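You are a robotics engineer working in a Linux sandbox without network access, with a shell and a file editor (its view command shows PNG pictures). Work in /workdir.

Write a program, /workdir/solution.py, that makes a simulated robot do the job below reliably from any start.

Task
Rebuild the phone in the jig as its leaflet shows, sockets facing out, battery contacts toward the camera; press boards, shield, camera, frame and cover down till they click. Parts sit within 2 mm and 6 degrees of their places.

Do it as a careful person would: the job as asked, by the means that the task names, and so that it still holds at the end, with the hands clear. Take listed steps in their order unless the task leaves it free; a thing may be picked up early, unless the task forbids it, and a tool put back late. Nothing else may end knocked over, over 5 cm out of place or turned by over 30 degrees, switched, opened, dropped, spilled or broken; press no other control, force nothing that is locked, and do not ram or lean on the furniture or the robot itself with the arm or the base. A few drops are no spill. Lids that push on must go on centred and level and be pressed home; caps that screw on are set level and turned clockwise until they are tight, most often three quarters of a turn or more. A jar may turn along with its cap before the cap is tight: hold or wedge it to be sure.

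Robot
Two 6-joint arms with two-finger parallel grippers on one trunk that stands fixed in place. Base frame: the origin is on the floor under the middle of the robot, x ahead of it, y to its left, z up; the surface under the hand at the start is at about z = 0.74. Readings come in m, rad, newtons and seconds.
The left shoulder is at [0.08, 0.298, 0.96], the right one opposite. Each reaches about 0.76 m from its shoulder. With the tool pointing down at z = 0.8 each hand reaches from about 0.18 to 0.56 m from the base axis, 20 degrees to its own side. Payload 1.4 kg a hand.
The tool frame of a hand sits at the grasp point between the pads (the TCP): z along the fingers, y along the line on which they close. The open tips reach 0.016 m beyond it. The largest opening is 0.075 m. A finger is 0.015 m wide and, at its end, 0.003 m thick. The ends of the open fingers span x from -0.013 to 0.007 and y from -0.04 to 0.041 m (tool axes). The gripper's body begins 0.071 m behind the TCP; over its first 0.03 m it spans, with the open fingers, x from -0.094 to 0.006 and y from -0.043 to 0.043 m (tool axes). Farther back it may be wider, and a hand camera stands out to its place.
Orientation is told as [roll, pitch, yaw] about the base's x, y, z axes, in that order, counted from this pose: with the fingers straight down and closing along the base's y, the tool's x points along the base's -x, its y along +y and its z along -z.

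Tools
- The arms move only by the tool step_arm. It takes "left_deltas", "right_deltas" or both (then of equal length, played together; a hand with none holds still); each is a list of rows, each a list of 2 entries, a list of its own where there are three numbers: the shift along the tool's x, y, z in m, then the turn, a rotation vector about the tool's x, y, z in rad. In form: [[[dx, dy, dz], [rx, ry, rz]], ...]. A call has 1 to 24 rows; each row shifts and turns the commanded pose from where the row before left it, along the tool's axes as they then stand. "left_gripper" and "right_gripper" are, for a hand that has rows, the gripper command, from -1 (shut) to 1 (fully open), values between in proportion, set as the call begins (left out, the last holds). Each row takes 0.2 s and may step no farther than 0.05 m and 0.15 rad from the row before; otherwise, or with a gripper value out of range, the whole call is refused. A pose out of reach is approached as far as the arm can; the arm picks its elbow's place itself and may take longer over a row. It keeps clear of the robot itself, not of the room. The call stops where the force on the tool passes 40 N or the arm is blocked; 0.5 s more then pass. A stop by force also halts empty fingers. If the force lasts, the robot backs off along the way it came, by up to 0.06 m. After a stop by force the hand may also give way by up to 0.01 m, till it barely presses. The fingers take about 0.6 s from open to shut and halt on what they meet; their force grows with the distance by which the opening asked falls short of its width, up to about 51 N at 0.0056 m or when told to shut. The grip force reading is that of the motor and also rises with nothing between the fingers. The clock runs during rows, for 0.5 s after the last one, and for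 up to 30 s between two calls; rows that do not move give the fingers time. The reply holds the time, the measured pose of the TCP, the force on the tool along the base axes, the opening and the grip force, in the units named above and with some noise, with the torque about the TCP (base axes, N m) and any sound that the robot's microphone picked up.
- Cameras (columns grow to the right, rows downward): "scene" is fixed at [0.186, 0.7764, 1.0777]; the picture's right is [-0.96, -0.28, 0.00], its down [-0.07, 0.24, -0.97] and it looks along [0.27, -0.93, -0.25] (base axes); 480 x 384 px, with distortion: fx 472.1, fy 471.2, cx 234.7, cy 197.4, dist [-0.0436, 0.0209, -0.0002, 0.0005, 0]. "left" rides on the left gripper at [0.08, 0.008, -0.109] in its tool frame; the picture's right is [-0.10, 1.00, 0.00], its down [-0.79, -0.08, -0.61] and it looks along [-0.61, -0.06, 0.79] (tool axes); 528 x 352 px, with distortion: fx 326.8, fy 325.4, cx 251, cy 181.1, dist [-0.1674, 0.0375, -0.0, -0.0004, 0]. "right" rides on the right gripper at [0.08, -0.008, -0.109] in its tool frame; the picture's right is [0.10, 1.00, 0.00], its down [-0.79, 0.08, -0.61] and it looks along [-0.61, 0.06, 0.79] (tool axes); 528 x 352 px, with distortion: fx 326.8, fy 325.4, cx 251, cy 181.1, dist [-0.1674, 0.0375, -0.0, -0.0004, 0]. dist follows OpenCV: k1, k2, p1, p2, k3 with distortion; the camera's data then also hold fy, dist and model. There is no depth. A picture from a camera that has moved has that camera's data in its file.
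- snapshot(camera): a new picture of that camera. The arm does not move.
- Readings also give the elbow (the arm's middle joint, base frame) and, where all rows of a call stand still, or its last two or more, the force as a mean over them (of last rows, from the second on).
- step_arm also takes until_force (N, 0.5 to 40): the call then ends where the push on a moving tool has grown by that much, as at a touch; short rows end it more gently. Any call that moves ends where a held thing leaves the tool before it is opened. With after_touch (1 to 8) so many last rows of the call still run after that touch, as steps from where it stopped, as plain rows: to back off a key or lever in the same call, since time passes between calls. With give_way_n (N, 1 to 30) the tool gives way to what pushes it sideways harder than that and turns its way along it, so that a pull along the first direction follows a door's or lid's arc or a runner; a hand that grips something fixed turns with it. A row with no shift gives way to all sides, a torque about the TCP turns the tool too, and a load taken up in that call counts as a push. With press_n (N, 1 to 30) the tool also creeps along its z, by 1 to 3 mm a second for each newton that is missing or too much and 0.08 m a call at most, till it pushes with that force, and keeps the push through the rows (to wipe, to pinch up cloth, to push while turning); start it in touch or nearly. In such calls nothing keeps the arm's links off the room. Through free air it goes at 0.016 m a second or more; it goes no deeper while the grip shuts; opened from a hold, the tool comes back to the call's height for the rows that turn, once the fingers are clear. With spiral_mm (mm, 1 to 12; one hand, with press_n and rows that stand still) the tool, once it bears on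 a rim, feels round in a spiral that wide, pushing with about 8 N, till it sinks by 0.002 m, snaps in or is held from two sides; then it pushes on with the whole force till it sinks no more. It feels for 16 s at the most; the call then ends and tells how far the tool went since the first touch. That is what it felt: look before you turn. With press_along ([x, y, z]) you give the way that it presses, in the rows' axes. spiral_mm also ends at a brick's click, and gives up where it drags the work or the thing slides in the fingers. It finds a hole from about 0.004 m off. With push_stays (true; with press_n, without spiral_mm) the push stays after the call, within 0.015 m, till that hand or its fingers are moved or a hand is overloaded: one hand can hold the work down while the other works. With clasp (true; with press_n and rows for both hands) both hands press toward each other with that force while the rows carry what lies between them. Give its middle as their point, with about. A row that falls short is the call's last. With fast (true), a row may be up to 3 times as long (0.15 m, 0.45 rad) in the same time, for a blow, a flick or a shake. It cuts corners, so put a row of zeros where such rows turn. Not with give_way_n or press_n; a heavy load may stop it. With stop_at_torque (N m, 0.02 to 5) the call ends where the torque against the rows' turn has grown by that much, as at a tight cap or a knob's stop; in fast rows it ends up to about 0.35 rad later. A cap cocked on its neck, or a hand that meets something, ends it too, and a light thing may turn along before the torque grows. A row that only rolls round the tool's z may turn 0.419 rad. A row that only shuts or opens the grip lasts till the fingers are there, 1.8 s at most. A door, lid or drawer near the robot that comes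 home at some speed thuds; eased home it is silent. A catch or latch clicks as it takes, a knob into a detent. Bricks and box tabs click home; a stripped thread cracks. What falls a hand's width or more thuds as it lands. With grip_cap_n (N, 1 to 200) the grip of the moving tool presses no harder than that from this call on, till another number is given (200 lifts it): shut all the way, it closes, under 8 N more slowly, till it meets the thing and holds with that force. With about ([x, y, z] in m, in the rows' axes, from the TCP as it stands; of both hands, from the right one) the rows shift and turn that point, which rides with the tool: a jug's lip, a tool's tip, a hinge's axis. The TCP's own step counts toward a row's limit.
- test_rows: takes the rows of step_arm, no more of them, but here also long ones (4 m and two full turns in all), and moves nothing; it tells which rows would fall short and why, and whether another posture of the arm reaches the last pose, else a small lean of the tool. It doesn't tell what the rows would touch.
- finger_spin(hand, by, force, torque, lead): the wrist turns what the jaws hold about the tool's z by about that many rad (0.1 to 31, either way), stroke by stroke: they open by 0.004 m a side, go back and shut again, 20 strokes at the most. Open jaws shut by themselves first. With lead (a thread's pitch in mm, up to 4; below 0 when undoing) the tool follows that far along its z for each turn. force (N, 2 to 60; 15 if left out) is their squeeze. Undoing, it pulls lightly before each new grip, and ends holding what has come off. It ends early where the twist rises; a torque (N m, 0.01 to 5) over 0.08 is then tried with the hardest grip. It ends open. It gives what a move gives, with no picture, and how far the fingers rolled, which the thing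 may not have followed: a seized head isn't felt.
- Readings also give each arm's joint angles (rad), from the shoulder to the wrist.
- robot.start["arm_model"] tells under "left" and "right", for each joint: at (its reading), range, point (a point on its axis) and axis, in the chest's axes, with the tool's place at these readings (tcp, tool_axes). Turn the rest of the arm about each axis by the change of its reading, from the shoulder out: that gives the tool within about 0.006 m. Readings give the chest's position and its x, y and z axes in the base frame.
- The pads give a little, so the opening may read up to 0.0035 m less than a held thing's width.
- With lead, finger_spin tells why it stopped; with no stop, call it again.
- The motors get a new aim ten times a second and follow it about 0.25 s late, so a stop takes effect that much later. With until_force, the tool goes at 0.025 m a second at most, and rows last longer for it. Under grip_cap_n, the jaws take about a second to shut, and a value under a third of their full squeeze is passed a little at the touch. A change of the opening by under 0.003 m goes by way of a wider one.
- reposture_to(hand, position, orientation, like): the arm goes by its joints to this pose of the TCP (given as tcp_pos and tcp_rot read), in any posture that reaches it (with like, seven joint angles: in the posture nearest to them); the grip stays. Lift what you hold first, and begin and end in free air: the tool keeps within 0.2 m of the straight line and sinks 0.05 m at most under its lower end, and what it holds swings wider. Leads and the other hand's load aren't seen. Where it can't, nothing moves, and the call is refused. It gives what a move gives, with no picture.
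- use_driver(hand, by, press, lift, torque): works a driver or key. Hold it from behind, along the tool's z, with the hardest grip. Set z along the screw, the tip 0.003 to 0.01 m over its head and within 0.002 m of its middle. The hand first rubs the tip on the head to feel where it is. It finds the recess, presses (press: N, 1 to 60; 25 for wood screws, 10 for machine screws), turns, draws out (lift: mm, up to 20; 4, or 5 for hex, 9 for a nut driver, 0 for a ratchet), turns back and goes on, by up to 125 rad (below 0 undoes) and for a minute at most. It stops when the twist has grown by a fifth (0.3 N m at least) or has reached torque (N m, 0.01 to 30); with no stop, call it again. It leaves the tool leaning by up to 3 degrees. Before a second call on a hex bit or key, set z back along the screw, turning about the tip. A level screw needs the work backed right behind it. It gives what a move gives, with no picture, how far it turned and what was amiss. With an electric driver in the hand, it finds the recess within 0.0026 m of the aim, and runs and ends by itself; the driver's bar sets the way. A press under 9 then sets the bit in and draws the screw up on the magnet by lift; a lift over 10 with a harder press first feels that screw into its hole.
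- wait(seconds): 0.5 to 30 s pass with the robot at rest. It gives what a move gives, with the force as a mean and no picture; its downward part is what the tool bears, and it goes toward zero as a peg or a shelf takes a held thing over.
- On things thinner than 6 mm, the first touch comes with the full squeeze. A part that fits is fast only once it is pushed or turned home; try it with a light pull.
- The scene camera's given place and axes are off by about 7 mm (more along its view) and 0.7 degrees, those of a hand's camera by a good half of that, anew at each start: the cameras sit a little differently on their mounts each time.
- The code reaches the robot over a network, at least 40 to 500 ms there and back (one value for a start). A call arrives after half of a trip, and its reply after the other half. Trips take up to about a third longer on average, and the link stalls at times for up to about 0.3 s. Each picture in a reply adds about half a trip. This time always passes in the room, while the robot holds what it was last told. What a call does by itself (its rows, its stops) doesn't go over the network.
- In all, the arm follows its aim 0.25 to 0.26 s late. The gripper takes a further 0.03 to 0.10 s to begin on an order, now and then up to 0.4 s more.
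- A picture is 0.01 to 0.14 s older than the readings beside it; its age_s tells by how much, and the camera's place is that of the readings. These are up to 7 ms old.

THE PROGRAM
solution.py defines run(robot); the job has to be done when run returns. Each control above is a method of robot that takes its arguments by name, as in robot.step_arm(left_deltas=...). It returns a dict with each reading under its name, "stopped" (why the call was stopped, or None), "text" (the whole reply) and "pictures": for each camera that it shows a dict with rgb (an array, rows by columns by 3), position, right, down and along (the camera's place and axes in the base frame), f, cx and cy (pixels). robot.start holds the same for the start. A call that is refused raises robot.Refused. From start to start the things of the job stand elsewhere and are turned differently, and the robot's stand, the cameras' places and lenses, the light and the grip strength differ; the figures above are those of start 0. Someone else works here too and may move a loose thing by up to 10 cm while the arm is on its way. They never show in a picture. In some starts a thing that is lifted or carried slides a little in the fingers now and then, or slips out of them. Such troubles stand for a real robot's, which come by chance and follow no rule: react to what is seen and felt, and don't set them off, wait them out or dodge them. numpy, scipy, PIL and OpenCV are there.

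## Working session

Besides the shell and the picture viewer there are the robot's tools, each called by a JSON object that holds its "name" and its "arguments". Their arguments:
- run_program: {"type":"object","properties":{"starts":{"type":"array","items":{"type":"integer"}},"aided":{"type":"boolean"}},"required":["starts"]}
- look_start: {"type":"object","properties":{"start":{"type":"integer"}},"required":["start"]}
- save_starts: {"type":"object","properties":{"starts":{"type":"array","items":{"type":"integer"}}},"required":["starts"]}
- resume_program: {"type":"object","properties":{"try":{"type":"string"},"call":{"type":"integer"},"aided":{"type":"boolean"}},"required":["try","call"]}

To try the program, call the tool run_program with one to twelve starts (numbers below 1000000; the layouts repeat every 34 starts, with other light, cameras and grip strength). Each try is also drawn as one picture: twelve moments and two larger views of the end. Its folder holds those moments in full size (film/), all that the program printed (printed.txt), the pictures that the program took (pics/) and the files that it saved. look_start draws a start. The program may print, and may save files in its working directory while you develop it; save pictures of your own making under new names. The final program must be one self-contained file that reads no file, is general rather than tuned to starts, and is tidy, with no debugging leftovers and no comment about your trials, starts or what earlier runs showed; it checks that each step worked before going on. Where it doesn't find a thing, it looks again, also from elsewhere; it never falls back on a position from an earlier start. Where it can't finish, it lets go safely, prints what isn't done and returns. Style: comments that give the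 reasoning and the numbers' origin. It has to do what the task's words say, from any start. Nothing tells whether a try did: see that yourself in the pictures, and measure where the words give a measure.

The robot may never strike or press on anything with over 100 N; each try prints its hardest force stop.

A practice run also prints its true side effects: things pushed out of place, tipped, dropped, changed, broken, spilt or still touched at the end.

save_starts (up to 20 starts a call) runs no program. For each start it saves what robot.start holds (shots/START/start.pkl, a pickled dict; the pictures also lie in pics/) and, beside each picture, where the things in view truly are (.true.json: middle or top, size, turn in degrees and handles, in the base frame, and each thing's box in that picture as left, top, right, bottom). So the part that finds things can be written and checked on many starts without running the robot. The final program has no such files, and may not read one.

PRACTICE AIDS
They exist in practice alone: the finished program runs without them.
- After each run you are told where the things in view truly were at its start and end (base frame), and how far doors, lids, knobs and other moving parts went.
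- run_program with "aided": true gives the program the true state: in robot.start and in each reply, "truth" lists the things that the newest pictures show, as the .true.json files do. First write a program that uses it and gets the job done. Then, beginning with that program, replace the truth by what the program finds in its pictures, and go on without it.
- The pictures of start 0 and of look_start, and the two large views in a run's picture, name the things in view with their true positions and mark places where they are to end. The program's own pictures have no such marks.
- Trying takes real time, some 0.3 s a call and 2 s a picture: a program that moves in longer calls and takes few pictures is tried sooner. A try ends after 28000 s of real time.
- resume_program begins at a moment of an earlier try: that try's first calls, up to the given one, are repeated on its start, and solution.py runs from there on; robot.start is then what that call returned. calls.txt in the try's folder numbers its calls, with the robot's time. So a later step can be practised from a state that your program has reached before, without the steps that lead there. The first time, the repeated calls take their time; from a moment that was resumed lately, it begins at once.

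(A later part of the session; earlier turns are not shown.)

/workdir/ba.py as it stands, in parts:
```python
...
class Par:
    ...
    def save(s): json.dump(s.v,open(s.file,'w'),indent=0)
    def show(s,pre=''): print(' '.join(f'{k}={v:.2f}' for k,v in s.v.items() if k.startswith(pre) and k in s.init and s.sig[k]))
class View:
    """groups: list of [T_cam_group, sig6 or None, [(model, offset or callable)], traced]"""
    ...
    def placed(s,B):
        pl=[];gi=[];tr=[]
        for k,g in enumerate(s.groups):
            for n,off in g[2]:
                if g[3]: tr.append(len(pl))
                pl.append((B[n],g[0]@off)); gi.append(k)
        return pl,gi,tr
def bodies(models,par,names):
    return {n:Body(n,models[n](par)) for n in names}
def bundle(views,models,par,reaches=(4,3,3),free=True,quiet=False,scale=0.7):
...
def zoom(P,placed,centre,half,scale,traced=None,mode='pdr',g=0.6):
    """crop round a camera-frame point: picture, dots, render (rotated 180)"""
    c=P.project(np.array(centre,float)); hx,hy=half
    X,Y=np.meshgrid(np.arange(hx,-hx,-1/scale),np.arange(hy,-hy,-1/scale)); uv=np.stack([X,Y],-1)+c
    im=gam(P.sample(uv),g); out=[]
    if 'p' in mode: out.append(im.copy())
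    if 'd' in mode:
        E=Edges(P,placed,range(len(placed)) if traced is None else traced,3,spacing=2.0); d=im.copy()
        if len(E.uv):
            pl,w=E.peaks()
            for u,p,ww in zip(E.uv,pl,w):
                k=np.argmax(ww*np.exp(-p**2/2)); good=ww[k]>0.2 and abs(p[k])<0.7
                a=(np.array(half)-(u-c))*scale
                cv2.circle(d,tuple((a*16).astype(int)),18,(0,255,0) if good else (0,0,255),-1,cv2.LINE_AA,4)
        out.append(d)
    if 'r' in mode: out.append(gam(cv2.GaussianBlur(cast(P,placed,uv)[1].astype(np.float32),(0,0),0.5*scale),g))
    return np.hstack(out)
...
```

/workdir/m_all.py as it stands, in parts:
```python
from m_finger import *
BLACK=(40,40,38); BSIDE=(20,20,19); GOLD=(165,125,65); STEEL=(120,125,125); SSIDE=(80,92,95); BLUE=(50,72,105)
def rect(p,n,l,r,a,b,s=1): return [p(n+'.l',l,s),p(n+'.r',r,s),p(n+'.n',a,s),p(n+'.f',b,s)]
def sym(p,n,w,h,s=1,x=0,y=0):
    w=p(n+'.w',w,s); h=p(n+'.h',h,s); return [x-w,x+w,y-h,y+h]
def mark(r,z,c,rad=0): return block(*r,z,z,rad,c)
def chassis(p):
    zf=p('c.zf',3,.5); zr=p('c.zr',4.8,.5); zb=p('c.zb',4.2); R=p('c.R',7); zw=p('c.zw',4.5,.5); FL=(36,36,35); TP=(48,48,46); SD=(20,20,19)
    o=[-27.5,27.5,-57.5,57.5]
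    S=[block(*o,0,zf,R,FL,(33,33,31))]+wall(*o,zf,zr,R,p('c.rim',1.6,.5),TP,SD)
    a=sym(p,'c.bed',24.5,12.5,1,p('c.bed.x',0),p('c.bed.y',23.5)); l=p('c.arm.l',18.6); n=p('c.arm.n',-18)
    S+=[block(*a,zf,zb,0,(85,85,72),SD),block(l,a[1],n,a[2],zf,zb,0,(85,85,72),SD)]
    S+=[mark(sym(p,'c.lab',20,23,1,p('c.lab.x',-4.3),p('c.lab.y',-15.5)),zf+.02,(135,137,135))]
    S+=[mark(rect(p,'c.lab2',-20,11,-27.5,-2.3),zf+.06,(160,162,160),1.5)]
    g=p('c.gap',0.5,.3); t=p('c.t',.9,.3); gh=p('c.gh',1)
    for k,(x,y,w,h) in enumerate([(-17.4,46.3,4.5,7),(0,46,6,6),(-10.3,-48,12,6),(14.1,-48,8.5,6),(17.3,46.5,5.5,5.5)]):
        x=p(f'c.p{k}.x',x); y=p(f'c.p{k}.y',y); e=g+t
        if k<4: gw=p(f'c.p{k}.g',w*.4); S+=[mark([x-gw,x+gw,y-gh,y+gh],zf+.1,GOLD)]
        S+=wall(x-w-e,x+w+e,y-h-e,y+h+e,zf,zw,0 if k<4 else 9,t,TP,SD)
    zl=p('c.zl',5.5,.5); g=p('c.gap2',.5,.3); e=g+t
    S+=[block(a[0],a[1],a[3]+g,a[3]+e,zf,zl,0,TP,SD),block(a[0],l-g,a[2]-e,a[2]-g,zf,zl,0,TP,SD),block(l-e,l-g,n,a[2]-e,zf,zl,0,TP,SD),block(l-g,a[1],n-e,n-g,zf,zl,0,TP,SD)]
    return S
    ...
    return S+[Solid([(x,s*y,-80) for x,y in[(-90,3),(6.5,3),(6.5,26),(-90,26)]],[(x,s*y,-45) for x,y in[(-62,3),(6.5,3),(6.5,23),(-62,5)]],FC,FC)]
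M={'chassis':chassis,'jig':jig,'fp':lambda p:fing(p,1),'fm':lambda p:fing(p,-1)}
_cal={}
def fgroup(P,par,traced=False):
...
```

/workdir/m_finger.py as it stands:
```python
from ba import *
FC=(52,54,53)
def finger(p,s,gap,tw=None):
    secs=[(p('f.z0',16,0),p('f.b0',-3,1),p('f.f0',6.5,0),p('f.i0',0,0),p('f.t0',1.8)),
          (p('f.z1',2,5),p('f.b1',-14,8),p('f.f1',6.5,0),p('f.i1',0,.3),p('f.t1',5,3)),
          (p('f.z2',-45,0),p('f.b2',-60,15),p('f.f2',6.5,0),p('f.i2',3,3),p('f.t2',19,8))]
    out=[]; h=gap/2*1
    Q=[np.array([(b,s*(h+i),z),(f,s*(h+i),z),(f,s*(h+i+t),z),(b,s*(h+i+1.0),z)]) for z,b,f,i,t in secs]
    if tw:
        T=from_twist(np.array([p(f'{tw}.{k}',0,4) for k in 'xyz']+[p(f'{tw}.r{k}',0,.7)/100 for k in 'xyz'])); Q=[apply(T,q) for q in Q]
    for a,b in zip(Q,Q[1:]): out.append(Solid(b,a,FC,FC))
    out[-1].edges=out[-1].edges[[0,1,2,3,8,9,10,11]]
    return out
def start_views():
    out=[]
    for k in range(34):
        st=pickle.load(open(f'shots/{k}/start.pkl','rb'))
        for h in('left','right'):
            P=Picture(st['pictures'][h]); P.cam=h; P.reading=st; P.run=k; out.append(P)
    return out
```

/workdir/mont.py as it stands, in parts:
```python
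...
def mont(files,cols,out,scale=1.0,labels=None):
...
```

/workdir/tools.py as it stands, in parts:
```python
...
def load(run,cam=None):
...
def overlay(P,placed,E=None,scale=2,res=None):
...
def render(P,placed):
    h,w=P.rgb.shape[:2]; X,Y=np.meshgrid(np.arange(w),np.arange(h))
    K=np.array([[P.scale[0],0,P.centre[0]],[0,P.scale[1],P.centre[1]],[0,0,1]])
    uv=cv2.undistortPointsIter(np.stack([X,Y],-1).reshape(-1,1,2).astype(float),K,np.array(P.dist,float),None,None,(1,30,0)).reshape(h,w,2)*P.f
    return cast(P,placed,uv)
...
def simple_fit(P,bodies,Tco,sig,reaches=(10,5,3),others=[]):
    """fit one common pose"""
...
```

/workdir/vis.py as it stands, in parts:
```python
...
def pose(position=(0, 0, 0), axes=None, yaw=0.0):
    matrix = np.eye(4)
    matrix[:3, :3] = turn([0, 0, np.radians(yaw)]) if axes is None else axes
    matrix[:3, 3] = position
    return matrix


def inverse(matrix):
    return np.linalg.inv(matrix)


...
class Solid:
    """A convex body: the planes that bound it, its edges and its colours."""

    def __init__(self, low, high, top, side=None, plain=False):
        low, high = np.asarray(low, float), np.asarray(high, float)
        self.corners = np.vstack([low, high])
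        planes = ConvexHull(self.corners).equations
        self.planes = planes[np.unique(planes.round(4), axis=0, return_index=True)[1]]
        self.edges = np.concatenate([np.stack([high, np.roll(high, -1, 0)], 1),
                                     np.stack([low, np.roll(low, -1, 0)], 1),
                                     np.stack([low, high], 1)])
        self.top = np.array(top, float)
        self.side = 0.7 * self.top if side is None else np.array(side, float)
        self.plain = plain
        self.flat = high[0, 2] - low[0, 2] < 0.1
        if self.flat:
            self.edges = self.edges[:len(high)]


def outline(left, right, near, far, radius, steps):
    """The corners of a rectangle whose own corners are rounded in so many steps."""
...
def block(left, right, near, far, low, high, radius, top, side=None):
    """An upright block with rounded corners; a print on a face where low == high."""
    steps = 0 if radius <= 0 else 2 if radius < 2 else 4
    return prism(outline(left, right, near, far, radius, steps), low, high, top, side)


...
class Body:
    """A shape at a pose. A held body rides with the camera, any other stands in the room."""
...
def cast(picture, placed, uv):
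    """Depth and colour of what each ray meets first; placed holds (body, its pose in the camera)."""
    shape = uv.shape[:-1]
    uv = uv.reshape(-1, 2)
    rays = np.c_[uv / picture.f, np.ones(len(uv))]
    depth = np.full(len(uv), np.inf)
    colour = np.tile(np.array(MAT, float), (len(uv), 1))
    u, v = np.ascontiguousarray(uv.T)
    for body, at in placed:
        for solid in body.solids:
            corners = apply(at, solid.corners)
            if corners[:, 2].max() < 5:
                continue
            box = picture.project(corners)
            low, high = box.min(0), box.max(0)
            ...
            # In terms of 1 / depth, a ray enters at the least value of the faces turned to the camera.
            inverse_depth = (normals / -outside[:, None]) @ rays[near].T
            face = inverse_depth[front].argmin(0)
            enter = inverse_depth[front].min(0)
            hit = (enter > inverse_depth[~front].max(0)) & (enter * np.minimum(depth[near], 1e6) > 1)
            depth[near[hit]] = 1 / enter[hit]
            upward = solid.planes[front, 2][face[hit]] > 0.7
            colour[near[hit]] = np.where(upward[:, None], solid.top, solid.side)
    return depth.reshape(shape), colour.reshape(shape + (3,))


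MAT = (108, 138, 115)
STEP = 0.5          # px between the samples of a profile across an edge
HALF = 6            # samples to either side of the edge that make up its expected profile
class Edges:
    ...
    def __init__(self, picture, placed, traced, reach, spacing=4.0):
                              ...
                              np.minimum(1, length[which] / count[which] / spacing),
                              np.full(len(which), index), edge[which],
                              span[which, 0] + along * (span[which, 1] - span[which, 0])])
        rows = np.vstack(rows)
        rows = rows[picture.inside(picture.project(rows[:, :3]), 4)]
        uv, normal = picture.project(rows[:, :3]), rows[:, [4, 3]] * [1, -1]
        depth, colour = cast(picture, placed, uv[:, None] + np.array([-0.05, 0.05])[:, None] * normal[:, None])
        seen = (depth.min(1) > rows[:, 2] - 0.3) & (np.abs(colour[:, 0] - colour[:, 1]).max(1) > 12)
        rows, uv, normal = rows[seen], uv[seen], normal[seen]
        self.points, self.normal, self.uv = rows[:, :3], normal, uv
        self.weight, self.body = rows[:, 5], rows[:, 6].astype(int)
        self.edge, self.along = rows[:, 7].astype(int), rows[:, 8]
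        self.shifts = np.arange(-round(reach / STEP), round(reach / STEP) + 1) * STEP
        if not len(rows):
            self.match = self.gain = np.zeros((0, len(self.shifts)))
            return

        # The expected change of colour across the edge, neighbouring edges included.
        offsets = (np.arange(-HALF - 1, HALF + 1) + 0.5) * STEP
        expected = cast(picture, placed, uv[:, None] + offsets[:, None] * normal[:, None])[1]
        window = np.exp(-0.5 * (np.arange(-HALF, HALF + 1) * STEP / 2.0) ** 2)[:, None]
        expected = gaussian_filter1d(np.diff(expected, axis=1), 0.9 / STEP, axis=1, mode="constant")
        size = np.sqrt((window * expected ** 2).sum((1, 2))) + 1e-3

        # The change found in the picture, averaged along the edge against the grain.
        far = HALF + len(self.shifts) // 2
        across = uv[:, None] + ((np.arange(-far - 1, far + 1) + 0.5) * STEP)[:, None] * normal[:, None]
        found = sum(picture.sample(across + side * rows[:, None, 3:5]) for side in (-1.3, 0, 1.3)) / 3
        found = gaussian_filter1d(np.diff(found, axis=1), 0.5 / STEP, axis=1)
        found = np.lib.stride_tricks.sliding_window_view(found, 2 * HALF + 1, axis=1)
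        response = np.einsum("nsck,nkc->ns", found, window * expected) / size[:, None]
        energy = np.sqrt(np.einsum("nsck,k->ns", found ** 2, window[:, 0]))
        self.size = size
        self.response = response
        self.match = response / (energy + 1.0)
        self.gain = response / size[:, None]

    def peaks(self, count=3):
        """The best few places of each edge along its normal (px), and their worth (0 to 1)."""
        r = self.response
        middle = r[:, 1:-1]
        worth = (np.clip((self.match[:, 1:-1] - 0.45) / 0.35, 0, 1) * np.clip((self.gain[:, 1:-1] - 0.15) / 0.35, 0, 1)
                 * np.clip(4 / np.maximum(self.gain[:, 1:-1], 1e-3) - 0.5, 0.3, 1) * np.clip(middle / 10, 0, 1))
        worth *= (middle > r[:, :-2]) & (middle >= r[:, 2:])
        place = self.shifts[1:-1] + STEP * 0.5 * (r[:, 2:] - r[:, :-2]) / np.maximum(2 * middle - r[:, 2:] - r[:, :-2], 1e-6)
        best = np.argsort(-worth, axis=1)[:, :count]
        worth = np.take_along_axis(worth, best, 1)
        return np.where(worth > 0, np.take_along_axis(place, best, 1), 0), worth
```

View /workdir/v/a.png

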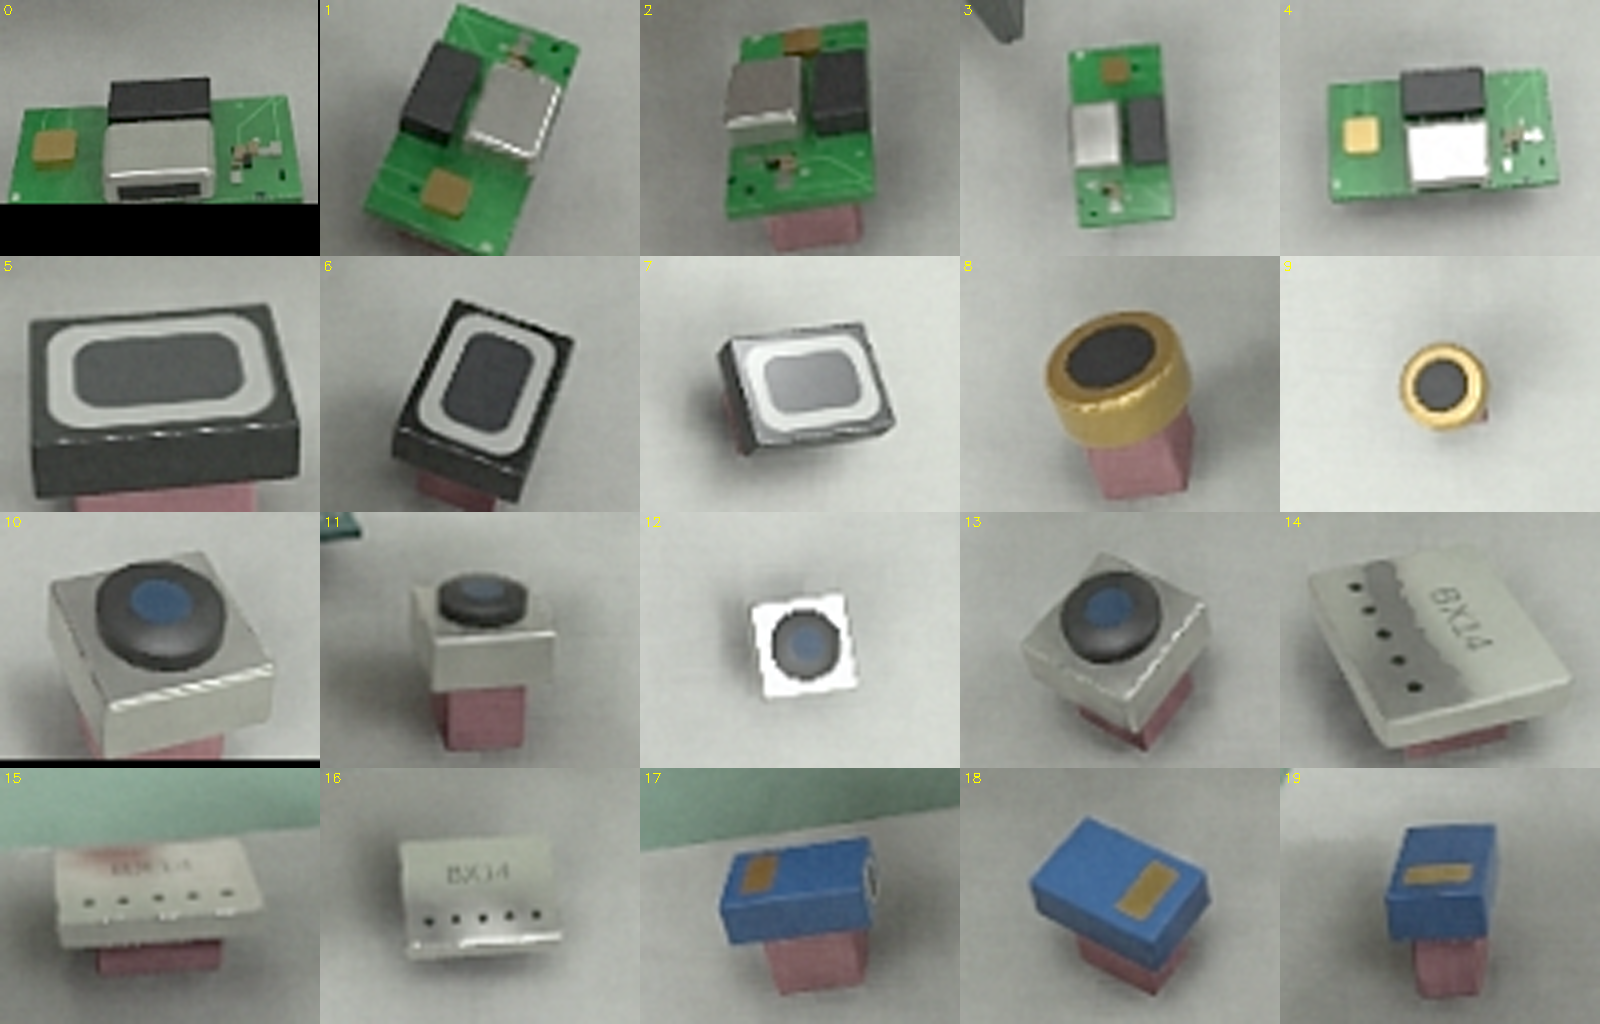

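View /workdir/v/b.png

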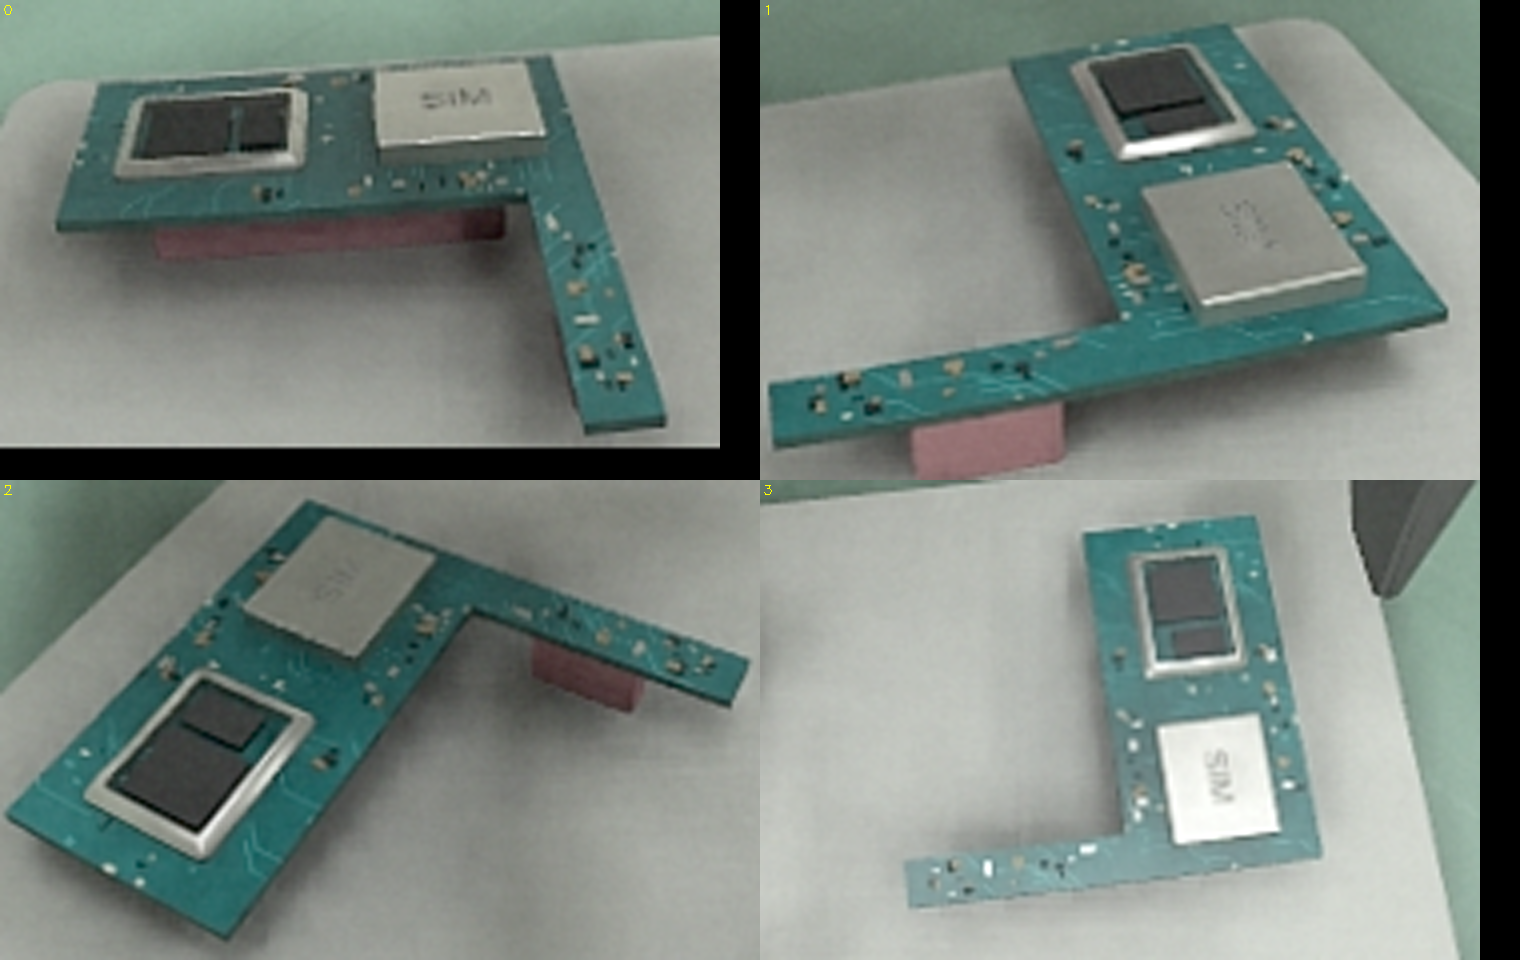

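```bash
cd /workdir; python - <<'E'
s=open('vis.py').read()
# shiny faces: a fourth colour channel
s=s.replace('''        self.top = np.array(top, float)
        self.side = 0.7 * self.top if side is None else np.array(side, float)
        self.plain = plain
''','''        self.top = np.r_[top, 0][:4].astype(float)
        self.side = self.top * [0.7, 0.7, 0.7, 1] if side is None else np.r_[side, 0][:4].astype(float)
''').replace("top, side=None, plain=False","top, side=None")
s=s.replace("colour = np.tile(np.array(MAT, float), (len(uv), 1))","colour = np.tile(np.r_[MAT, 0.0], (len(uv), 1))").replace("colour.reshape(shape + (3,))","colour.reshape(shape + (4,))")
s=s.replace('''        rows, uv, normal = rows[seen], uv[seen], normal[seen]
''','''        rows, uv, normal = rows[seen], uv[seen], normal[seen]
        shiny = colour[seen, :, 3].max(1) > 0
''')
s=s.replace("offsets[:, None] * normal[:, None])[1]\n","offsets[:, None] * normal[:, None])[1][..., :3]\n")
s=s.replace('''        self.size = size
        self.response = response
        self.match = response / (energy + 1.0)
        self.gain = response / size[:, None]
''','''        self.gain = response / size[:, None]

        # A shiny face may mirror anything, so a plain step of any colour counts as its edge too.
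        step = np.exp(-0.5 * (np.arange(-HALF, HALF + 1) * STEP / 0.9) ** 2)
        step *= window[:, 0] / np.sqrt(window[:, 0] @ step ** 2)
        plain = np.linalg.norm(found[shiny] @ step, axis=2)
        odd = plain.max(1) > 1.4 * response[shiny].max(1)
        odd_rows = np.flatnonzero(shiny)[odd]
        response[odd_rows] = plain[odd]
        self.gain[shiny] = 1
        self.weight[odd_rows] *= 0.5
        self.response = response
        self.match = response / (energy + 1.0)
''')
open('vis.py','w').write(s)
s=open('ba.py').read()
s=s.replace("cast(P,placed,uv)[1].astype","cast(P,placed,uv)[1][...,:3].astype")
open('ba.py','w').write(s)
s=open('m_all.py').read()
s=s.replace("M={'chassis'",'''PINK=(150,95,100); PSIDE=(105,55,62); WHITE=(165,165,162)
def box(p,n,w,h,z0,z1,rad,top,side=None,x=0,y=0,fx=False,sg=1):
    if fx: x=p(n+'.x',x); y=p(n+'.y',y)
    if rad>50: w=p(n+'.w',w,sg); return block(x-w,x+w,y-w,y+w,z0,z1,rad,top,side)
    return block(*sym(p,n,w,h,sg,x,y),z0,z1,rad,top,side)
SILV=(150,150,143,1); SILS=(120,120,112,1); CHIP=(42,42,45)
def ear(p):
    h=p('e.z',5,.5); return [box(p,'e',4.5,7,0,h,0,(45,85,140),(25,55,105),sg=.3),box(p,'e.g',3,1.4,h,h,0,(125,105,60,1),y=-4.3,fx=True)]
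def buzzer(p):
    h=p('b.z',4.5,.5); return [box(p,'b',5.5,0,0,h,99,(140,105,45,1),(125,100,45),sg=.3),box(p,'b.d',3.6,0,h,p('b.z2',4.8,.3),99,CHIP,CHIP)]
def speaker(p):
    h=p('s.z',4.5,.5); return [box(p,'s',8.5,6,0,h,0,(50,52,50),(34,36,34),sg=.3),box(p,'s.r',7.3,4.9,h,h+.05,p('s.R',2.5),(165,167,165),(165,167,165)),box(p,'s.c',5.4,3.1,h+.05,h+.1,1.9,(70,72,72),(70,72,72))]
def camera(p):
    h=p('m.z',5.5,.5); z=p('m.z2',8,.5); return [box(p,'m',6,6,0,h,0,SILV,SILS,sg=.3),box(p,'m.l',4.5,0,h,z,99,(45,45,48),(28,28,28)),box(p,'m.g',2.1,0,z,z,99,(40,62,90))]
def port(p):
    h=p('p.z',1.3,.5); z=p('p.z2',4.8,.5)
    return [box(p,'p',12,6,0,h,0,(45,120,50),(25,75,30),sg=.3),box(p,'p.s',4,3.2,h,z,0,SILV,SILS,y=-2.8,fx=True),box(p,'p.c',4,2.1,h,p('p.z3',4.8,.5),0,CHIP,(24,24,24),y=3.6,fx=True),box(p,'p.g',1.7,1.7,h,h+.6,0,(140,112,60),x=-8.5,fx=True)]
def shield(p):
    h=p('h.z',3,.5); r=p('h.r',.6,.3); y=p('h.y',-5.2); d=p('h.d',3.4)
    return [box(p,'h',10,8,0,h,0,(155,157,145,1),SILS,sg=.3)]+[mark([i*d-r,i*d+r,y-r,y+r],h,(40,40,40),9) for i in range(-2,3)]
def logic(p):
    h=p('l.z',1.3,.5); TEAL=(30,100,100); TS=(20,60,58); w=p('l.w',24.5,.3); f=p('l.f',27,.3); n=p('l.n',2); l=p('l.l',18.5)
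    S=[block(-w,w,n,f,0,h,0,TEAL,TS),block(l,w,-f,n,0,h,0,TEAL,TS),box(p,'l.sim',8,8,h,p('l.z2',3.8,.5),0,SILV,SILS,x=13,y=15,fx=True)]
    x=p('l.fx',-11.5); y=p('l.fy',15); zf=p('l.zf',2.6,.5); lo=outline(*sym(p,'l.fo',9.2,7.2,1,x,y),0,0); hi=outline(*sym(p,'l.fi',7.8,5.6,1,x,y),0,0)
    S+=[Solid(np.c_[lo,[h]*4],np.c_[hi,[zf]*4],(150,150,143,1),(150,150,143,1)),block(*sym(p,'l.ch',7.3,5.1,1,x,y),zf,zf,0,(38,44,46))]
    return S
WP={'ear':(-56,-14,14),'buzzer':(40,-14,14),'speaker':(22,-60,14),'logic':(-46,39.5,14),'shield':(34,56,12),'camera':(-8,-14,14),'port':(-42,-60,14)}
def white(p):
    z=p('w.z',4,2); t=14
    S=[box(p,'w',85,85,0,z,p('w.R',8,3),WHITE,(120,120,118))]
    for n,w,h in[('ear',2.8,4.5),('buzzer',3,3),('speaker',5.5,3.7),('shield',6,4.5),('camera',3.7,3.7),('port',7.5,3.7)]:
        S+=[box(p,'w.'+n,w,h,z,t,0,PINK,PSIDE,*WP[n][:2])]
    S+=[box(p,'w.l1',18,8,z,t,0,PINK,PSIDE,-46,54,True,2),box(p,'w.l2',2,6,z,t,0,PINK,PSIDE,-24.5,26,True,2)]
    return S
M={'ear':ear,'buzzer':buzzer,'speaker':speaker,'camera':camera,'port':port,'shield':shield,'logic':logic,'white':white,'chassis\'''')
s=s.replace("(85,85,72)","(85,85,72,1)").replace("STEEL=(120,125,125)","STEEL=(120,125,125,1)")
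open('m_all.py','w').write(s)
E
cat > t16.py <<'E'
from m_all import *
par=Par('par.json'); Ps=load('006_start0')[7:]; I=np.eye(4)
B=bodies(M,par,M); V=[]
for i,P in enumerate(Ps):
    T=inverse(P.pose)@pose([463,238,740],yaw=-121)
    names=[n for n in WP if n!='logic' or i<6]
    bs=[B['white']]+[Body(n,B[n].solids,pose(WP[n])) for n in names]
    fg=fgroup(P,par); oth=[(B[n],fg[0]@o) for n,o in fg[2]]
    best=[]
    for dx in range(-24,25,16):
        for dy in range(-24,25,16):
            best.append(simple_fit(P,bs,pose([dx,dy,0])@T,[15,15,15,.05,.05,.05],(18,10,6),oth)[::-1])
    s,T1=max(best,key=lambda a:a[0]); print(i,round(s,2),end=' ')
    g=[[T1,(20,20,20,.1,.1,.1),[('white',I)]+[(n,pose(WP[n])) for n in names],True],fg]
    if i>=6: g.append([T1@pose(WP['logic']),None,[('logic',I)],False])
    V.append(View(P,g))
pickle.dump(V,open('whiteV.pkl','wb'))
mont([overlay(v.P,v.placed(B)[0],scale=1)[100:,60:460] for v in V],4,'v/a.png')
E
time python t16.py
```

```text
0 0.32 1 0.48 2 0.28 3 0.56 4 0.34 5 0.22 6 0.4 7 0.67 8 0.58 9 0.29 10 0.36 11 0.48 12 0.41 13 0.32 14 0.21 15 0.38 16 0.54 17 0.28 18 0.61 19 0.4 
real	0m37.822s
user	1m12.444s
sys	0m0.674s
```

View /workdir/v/a.png

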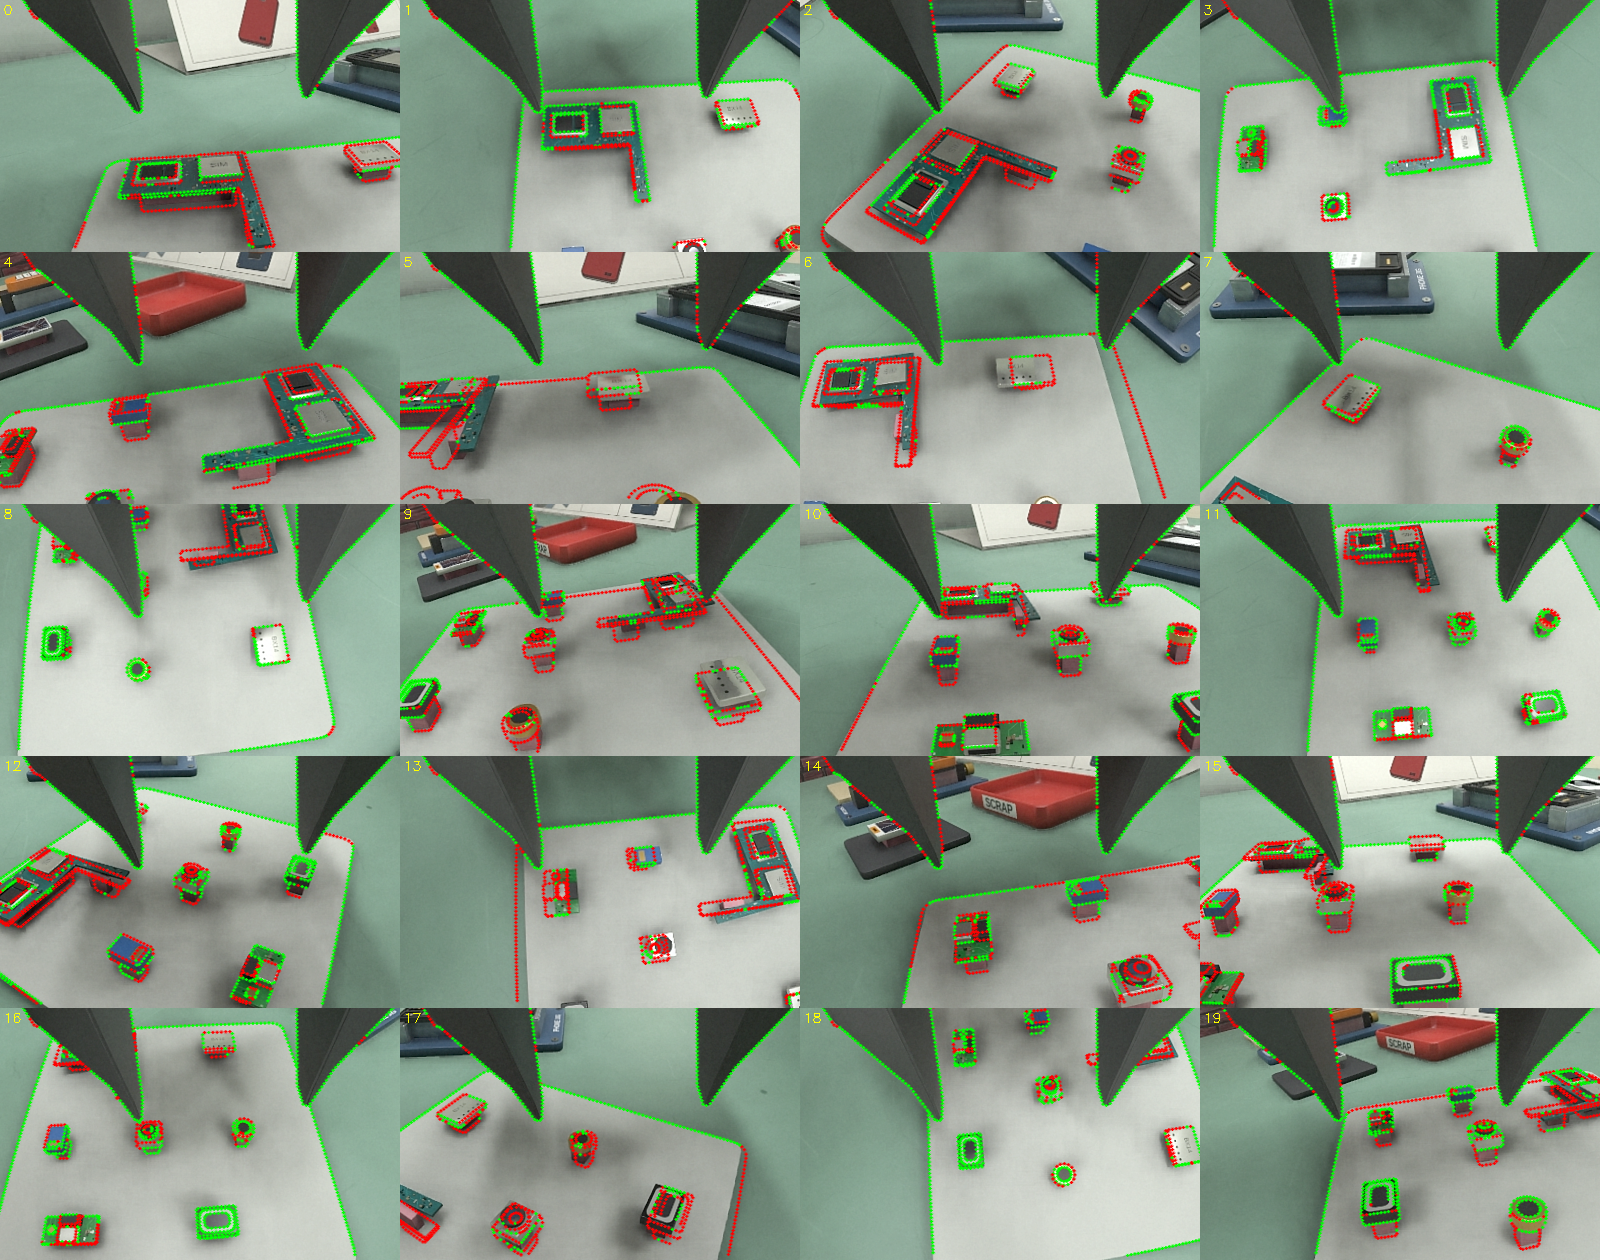

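```bash
cd /workdir; sed -i "s/p('w.z',4,2)/p('w.z',6,2)/" m_all.py; cat >> m_all.py <<'E'
def research(v,B,span=16,step=16,sig=[15,15,15,.05,.05,.05]):
    P=v.P; bs=[Body(n,B[n].solids,o) for n,o in v.groups[0][2]]; fg=v.groups[1]; oth=[(B[n],fg[0]@o) for n,o in fg[2]]
    best=[simple_fit(P,bs,v.groups[0][0],sig,(10,6,3),oth)[::-1]]; T=v.Tread
    for dx in range(-span,span+1,step):
        for dy in range(-span,span+1,step):
            for dz in (-10,10):
                best.append(simple_fit(P,bs,pose([dx,dy,dz])@T,sig,(18,12,8,4),oth)[::-1])
    s,T1=max(best,key=lambda a:a[0]); v.groups[0][0]=T1; v.T0[0]=T1.copy(); return s
def colours(views,B,names):
    """median colours of the faces, by solid"""
    acc={}
    for v in views:
        pl=v.placed(B)[0]; keep=[]
        for k,(b,T) in enumerate(pl):
            for j,s in enumerate(b.solids):
                keep.append((s,s.top,s.side)); 
        for k,(b,T) in enumerate(pl):
            for j,s in enumerate(b.solids):
                i=list(B).index(b.name); s.top=np.array([i,j,0,5.]); s.side=np.array([i,j,1,5.])
        ids=render(v.P,pl)[1]
        for s,a,b in keep: s.top,s.side=a,b
        code=((ids[...,0]*200+ids[...,1])*2+ids[...,2]).astype(np.float32); code[ids[...,3]!=5]=-1
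        K=np.ones((3,3),np.uint8); ok=(cv2.erode(code,K)==cv2.dilate(code,K))&(code>=0)
        for c in np.unique(code[ok]):
            m=ok&(code==c); c=int(c)
            if m.sum()>=3: acc.setdefault((list(B)[c//400],c%400//2,c%2),[]).append(np.median(v.P.rgb[m],0))
    for k in sorted(acc):
        if k[0] in names: a=np.array(acc[k]); s=B[k[0]].solids[k[1]]; print(k,len(a),np.median(a,0).round(),'g',np.percentile(a[:,1],[10,90]).round(),'model',(s.side if k[2] else s.top))
E
cat > t17.py <<'E'
from m_all import *
par=Par('par.json'); V=pickle.load(open('whiteV.pkl','rb'))
for v in V: v.Tread=inverse(v.P.pose)@pose([463,238,740],yaw=-121)
G=[v for i,v in enumerate(V) if i not in(5,6,9,13,14,17)]
bundle(G,M,par,(8,6,5),free=False)
B=bundle(G,M,par,(6,5,4,3,3))
for i in (5,6,9,13,14,17): print(i,research(V[i],B))
for v in V[6:]: v.groups[2][0]=v.groups[0][0]@pose(WP['logic'])@pose([2,-2,0],yaw=7); v.groups[2][3]=True; v.groups[2][1]=(5,5,1,.01,.01,.1); v.T0[2]=v.groups[2][0].copy()
bundle(V,M,par,(10,6,4),free=False)
B=bundle(V,M,par,(3,3,2.5,2.5),scale=.5); par.save()
print(np.round([v.q for v in V],2))
for n in 'ebsmphlw': par.show(n+'.')
pickle.dump(V,open('whiteV2.pkl','wb'))
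colours([v for v in V if v.q>.5],B,list(WP)+['white'])
mont([overlay(v.P,v.placed(B)[0],scale=1)[100:,60:460] for v in V],4,'v/a.png')
E
time python t17.py
```

```text
R 8 q 0.472 rms 0.334
R 6 q 0.484 rms 0.328
R 5 q 0.487 rms 0.324
R 6 q 0.660 rms 0.207
R 5 q 0.682 rms 0.199
R 4 q 0.684 rms 0.198
R 3 q 0.687 rms 0.195
R 3 q 0.687 rms 0.195
5 0.2230023591937756
6 0.5782785513669153
9 0.3445999357482703
13 0.6184089829610908
14 0.5162208293051664
17 0.6151366916564548
R 10 q 0.613 rms 0.219
R 6 q 0.636 rms 0.213
R 4 q 0.640 rms 0.210
R 3 q 0.593 rms 0.171
R 3 q 0.597 rms 0.170
R 2.5 q 0.602 rms 0.169
R 2.5 q 0.603 rms 0.168
[0.57 0.67 0.6  0.63 0.56 0.2  0.63 0.79 0.68 0.59 0.6  0.6  0.58 0.67
 0.57 0.6  0.65 0.59 0.73 0.56]
e.z=4.79 e.w=4.38 e.h=6.89 e.g.x=-0.37 e.g.y=-3.44 e.g.w=3.35 e.g.h=1.58
b.z=4.33 b.w=5.41 b.z2=4.82 b.d.w=3.51
s.z=4.63 s.w=8.38 s.h=6.08 s.R=2.63 s.r.w=7.35 s.r.h=5.11 s.c.w=5.57 s.c.h=3.35
m.z=5.32 m.z2=7.21 m.w=5.88 m.h=5.86 m.l.w=4.38 m.g.w=2.24
p.z=1.18 p.z2=4.36 p.w=12.01 p.h=6.23 p.s.x=0.46 p.s.y=-2.92 p.s.w=4.19 p.s.h=3.09 p.z3=4.03 p.c.x=0.50 p.c.y=3.38 p.c.w=4.43 p.c.h=2.74 p.g.x=-8.82 p.g.y=0.19 p.g.w=1.84 p.g.h=1.77
h.z=2.61 h.r=0.60 h.y=-5.20 h.d=3.40 h.w=10.17 h.h=8.22
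l.z=1.04 l.w=24.58 l.f=27.10 l.n=1.92 l.l=18.38 l.z2=3.67 l.sim.x=12.98 l.sim.y=14.62 l.sim.w=7.91 l.sim.h=6.94 l.fx=-11.04 l.fy=14.70 l.zf=2.67 l.fo.w=8.13 l.fo.h=5.88 l.fi.w=8.55 l.fi.h=5.88 l.ch.w=7.60 l.ch.h=5.58
w.z=5.66 w.R=5.65 w.w=84.57 w.h=84.58 w.ear.w=2.65 w.ear.h=4.49 w.buzzer.w=3.19 w.buzzer.h=3.46 w.speaker.w=5.68 w.speaker.h=3.96 w.shield.w=6.10 w.shield.h=4.51 w.camera.w=3.69 w.camera.h=3.89 w.port.w=8.14 w.port.h=3.96 w.l1.x=-45.24 w.l1.y=53.35 w.l1.w=15.74 w.l1.h=10.62 w.l2.x=-24.65 w.l2.y=26.25 w.l2.w=1.74 w.l2.h=3.08
('buzzer', 0, 0) 14 [144. 122.  71.] g [ 83. 242.] model [140. 105.  45.   1.]
('buzzer', 0, 1) 11 [115.  95.  49.] g [ 81. 113.] model [125. 100.  45.   0.]
('buzzer', 1, 0) 14 [49. 50. 47.] g [32. 79.] model [42. 42. 45.  0.]
('camera', 0, 0) 16 [104. 106.  98.] g [ 88. 250.] model [150. 150. 143.   1.]
('camera', 0, 1) 14 [108. 109.  98.] g [103. 129.] model [120. 120. 112.   1.]
('camera', 1, 0) 15 [39. 41. 38.] g [33. 67.] model [45. 45. 48.  0.]
('camera', 1, 1) 8 [21. 22. 20.] g [14. 28.] model [28. 28. 28.  0.]
('camera', 2, 0) 15 [37. 52. 66.] g [36. 74.] model [40. 62. 90.  0.]
('ear', 0, 0) 16 [ 42.  74. 122.] g [ 58. 100.] model [ 45.  85. 140.   0.]
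('ear', 0, 1) 13 [35. 49. 73.] g [43. 63.] model [ 25.  55. 105.   0.]
('ear', 1, 0) 12 [113.  94.  54.] g [ 74. 130.] model [125. 105.  60.   1.]
('logic', 0, 0) 19 [39. 82. 80.] g [ 63. 103.] model [ 30. 100. 100.   0.]
('logic', 0, 1) 1 [25. 40. 36.] g [40. 40.] model [20. 60. 58.  0.]
('logic', 1, 0) 16 [40. 82. 78.] g [ 62. 108.] model [ 30. 100. 100.   0.]
('logic', 1, 1) 2 [30. 44. 39.] g [38. 49.] model [20. 60. 58.  0.]
('logic', 2, 0) 18 [138. 141. 128.] g [104. 173.] model [150. 150. 143.   1.]
('logic', 2, 1) 13 [38. 51. 46.] g [34. 78.] model [120. 120. 112.   1.]
('logic', 3, 0) 1 [128. 130. 115.] g [130. 130.] model [150. 150. 143.   1.]
('logic', 3, 1) 5 [224. 228. 222.] g [113. 250.] model [150. 150. 143.   1.]
('logic', 4, 0) 15 [38. 40. 39.] g [31. 58.] model [38. 44. 46.  0.]
('port', 0, 0) 14 [ 42. 108.  52.] g [ 80. 123.] model [ 45. 120.  50.   0.]
('port', 0, 1) 4 [32. 64. 33.] g [56. 68.] model [25. 75. 30.  0.]
('port', 1, 0) 13 [117. 121. 108.] g [ 78. 194.] model [150. 150. 143.   1.]
('port', 1, 1) 10 [54. 72. 51.] g [53. 79.] model [120. 120. 112.   1.]
('port', 2, 0) 12 [35. 36. 34.] g [28. 55.] model [42. 42. 45.  0.]
('port', 2, 1) 7 [15. 24. 16.] g [15. 27.] model [24. 24. 24.  0.]
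('port', 3, 0) 10 [102.  84.  41.] g [ 70. 146.] model [140. 112.  60.   0.]
('shield', 0, 0) 16 [156. 162. 147.] g [130. 194.] model [155. 157. 145.   1.]
('shield', 0, 1) 12 [114. 116. 105.] g [ 90. 139.] model [120. 120. 112.   1.]
('speaker', 0, 0) 13 [42. 45. 41.] g [19. 82.] model [50. 52. 50.  0.]
('speaker', 0, 1) 11 [35. 36. 33.] g [25. 53.] model [34. 36. 34.  0.]
('speaker', 1, 0) 13 [179. 184. 175.] g [143. 205.] model [165. 167. 165.   0.]
('speaker', 2, 0) 11 [51. 53. 55.] g [37. 94.] model [70. 72. 72.  0.]
('white', 0, 0) 19 [159. 164. 155.] g [145. 192.] model [165. 165. 162.   0.]
('white', 0, 1) 2 [59. 65. 56.] g [64. 66.] model [120. 120. 118.   0.]
('white', 1, 1) 11 [74. 50. 52.] g [45. 66.] model [105.  55.  62.   0.]
('white', 2, 1) 11 [95. 65. 65.] g [29. 80.] model [105.  55.  62.   0.]
('white', 3, 1) 8 [88. 60. 62.] g [26. 75.] model [105.  55.  62.   0.]
('white', 4, 1) 7 [44. 34. 32.] g [15. 47.] model [105.  55.  62.   0.]
('white', 5, 1) 10 [91. 63. 64.] g [29. 71.] model [105.  55.  62.   0.]
('white', 6, 1) 6 [74. 50. 50.] g [50. 61.] model [105.  55.  62.   0.]
('white', 7, 0) 4 [58. 44. 44.] g [38. 50.] model [150.  95. 100.   0.]
('white', 7, 1) 16 [50. 42. 42.] g [29. 60.] model [105.  55.  62.   0.]
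('white', 8, 0) 9 [187. 128. 136.] g [ 72. 142.] model [150.  95. 100.   0.]
('white', 8, 1) 12 [59. 40. 42.] g [30. 62.] model [105.  55.  62.   0.]
real	0m32.907s
user	1m0.609s
sys	0m0.399s
```

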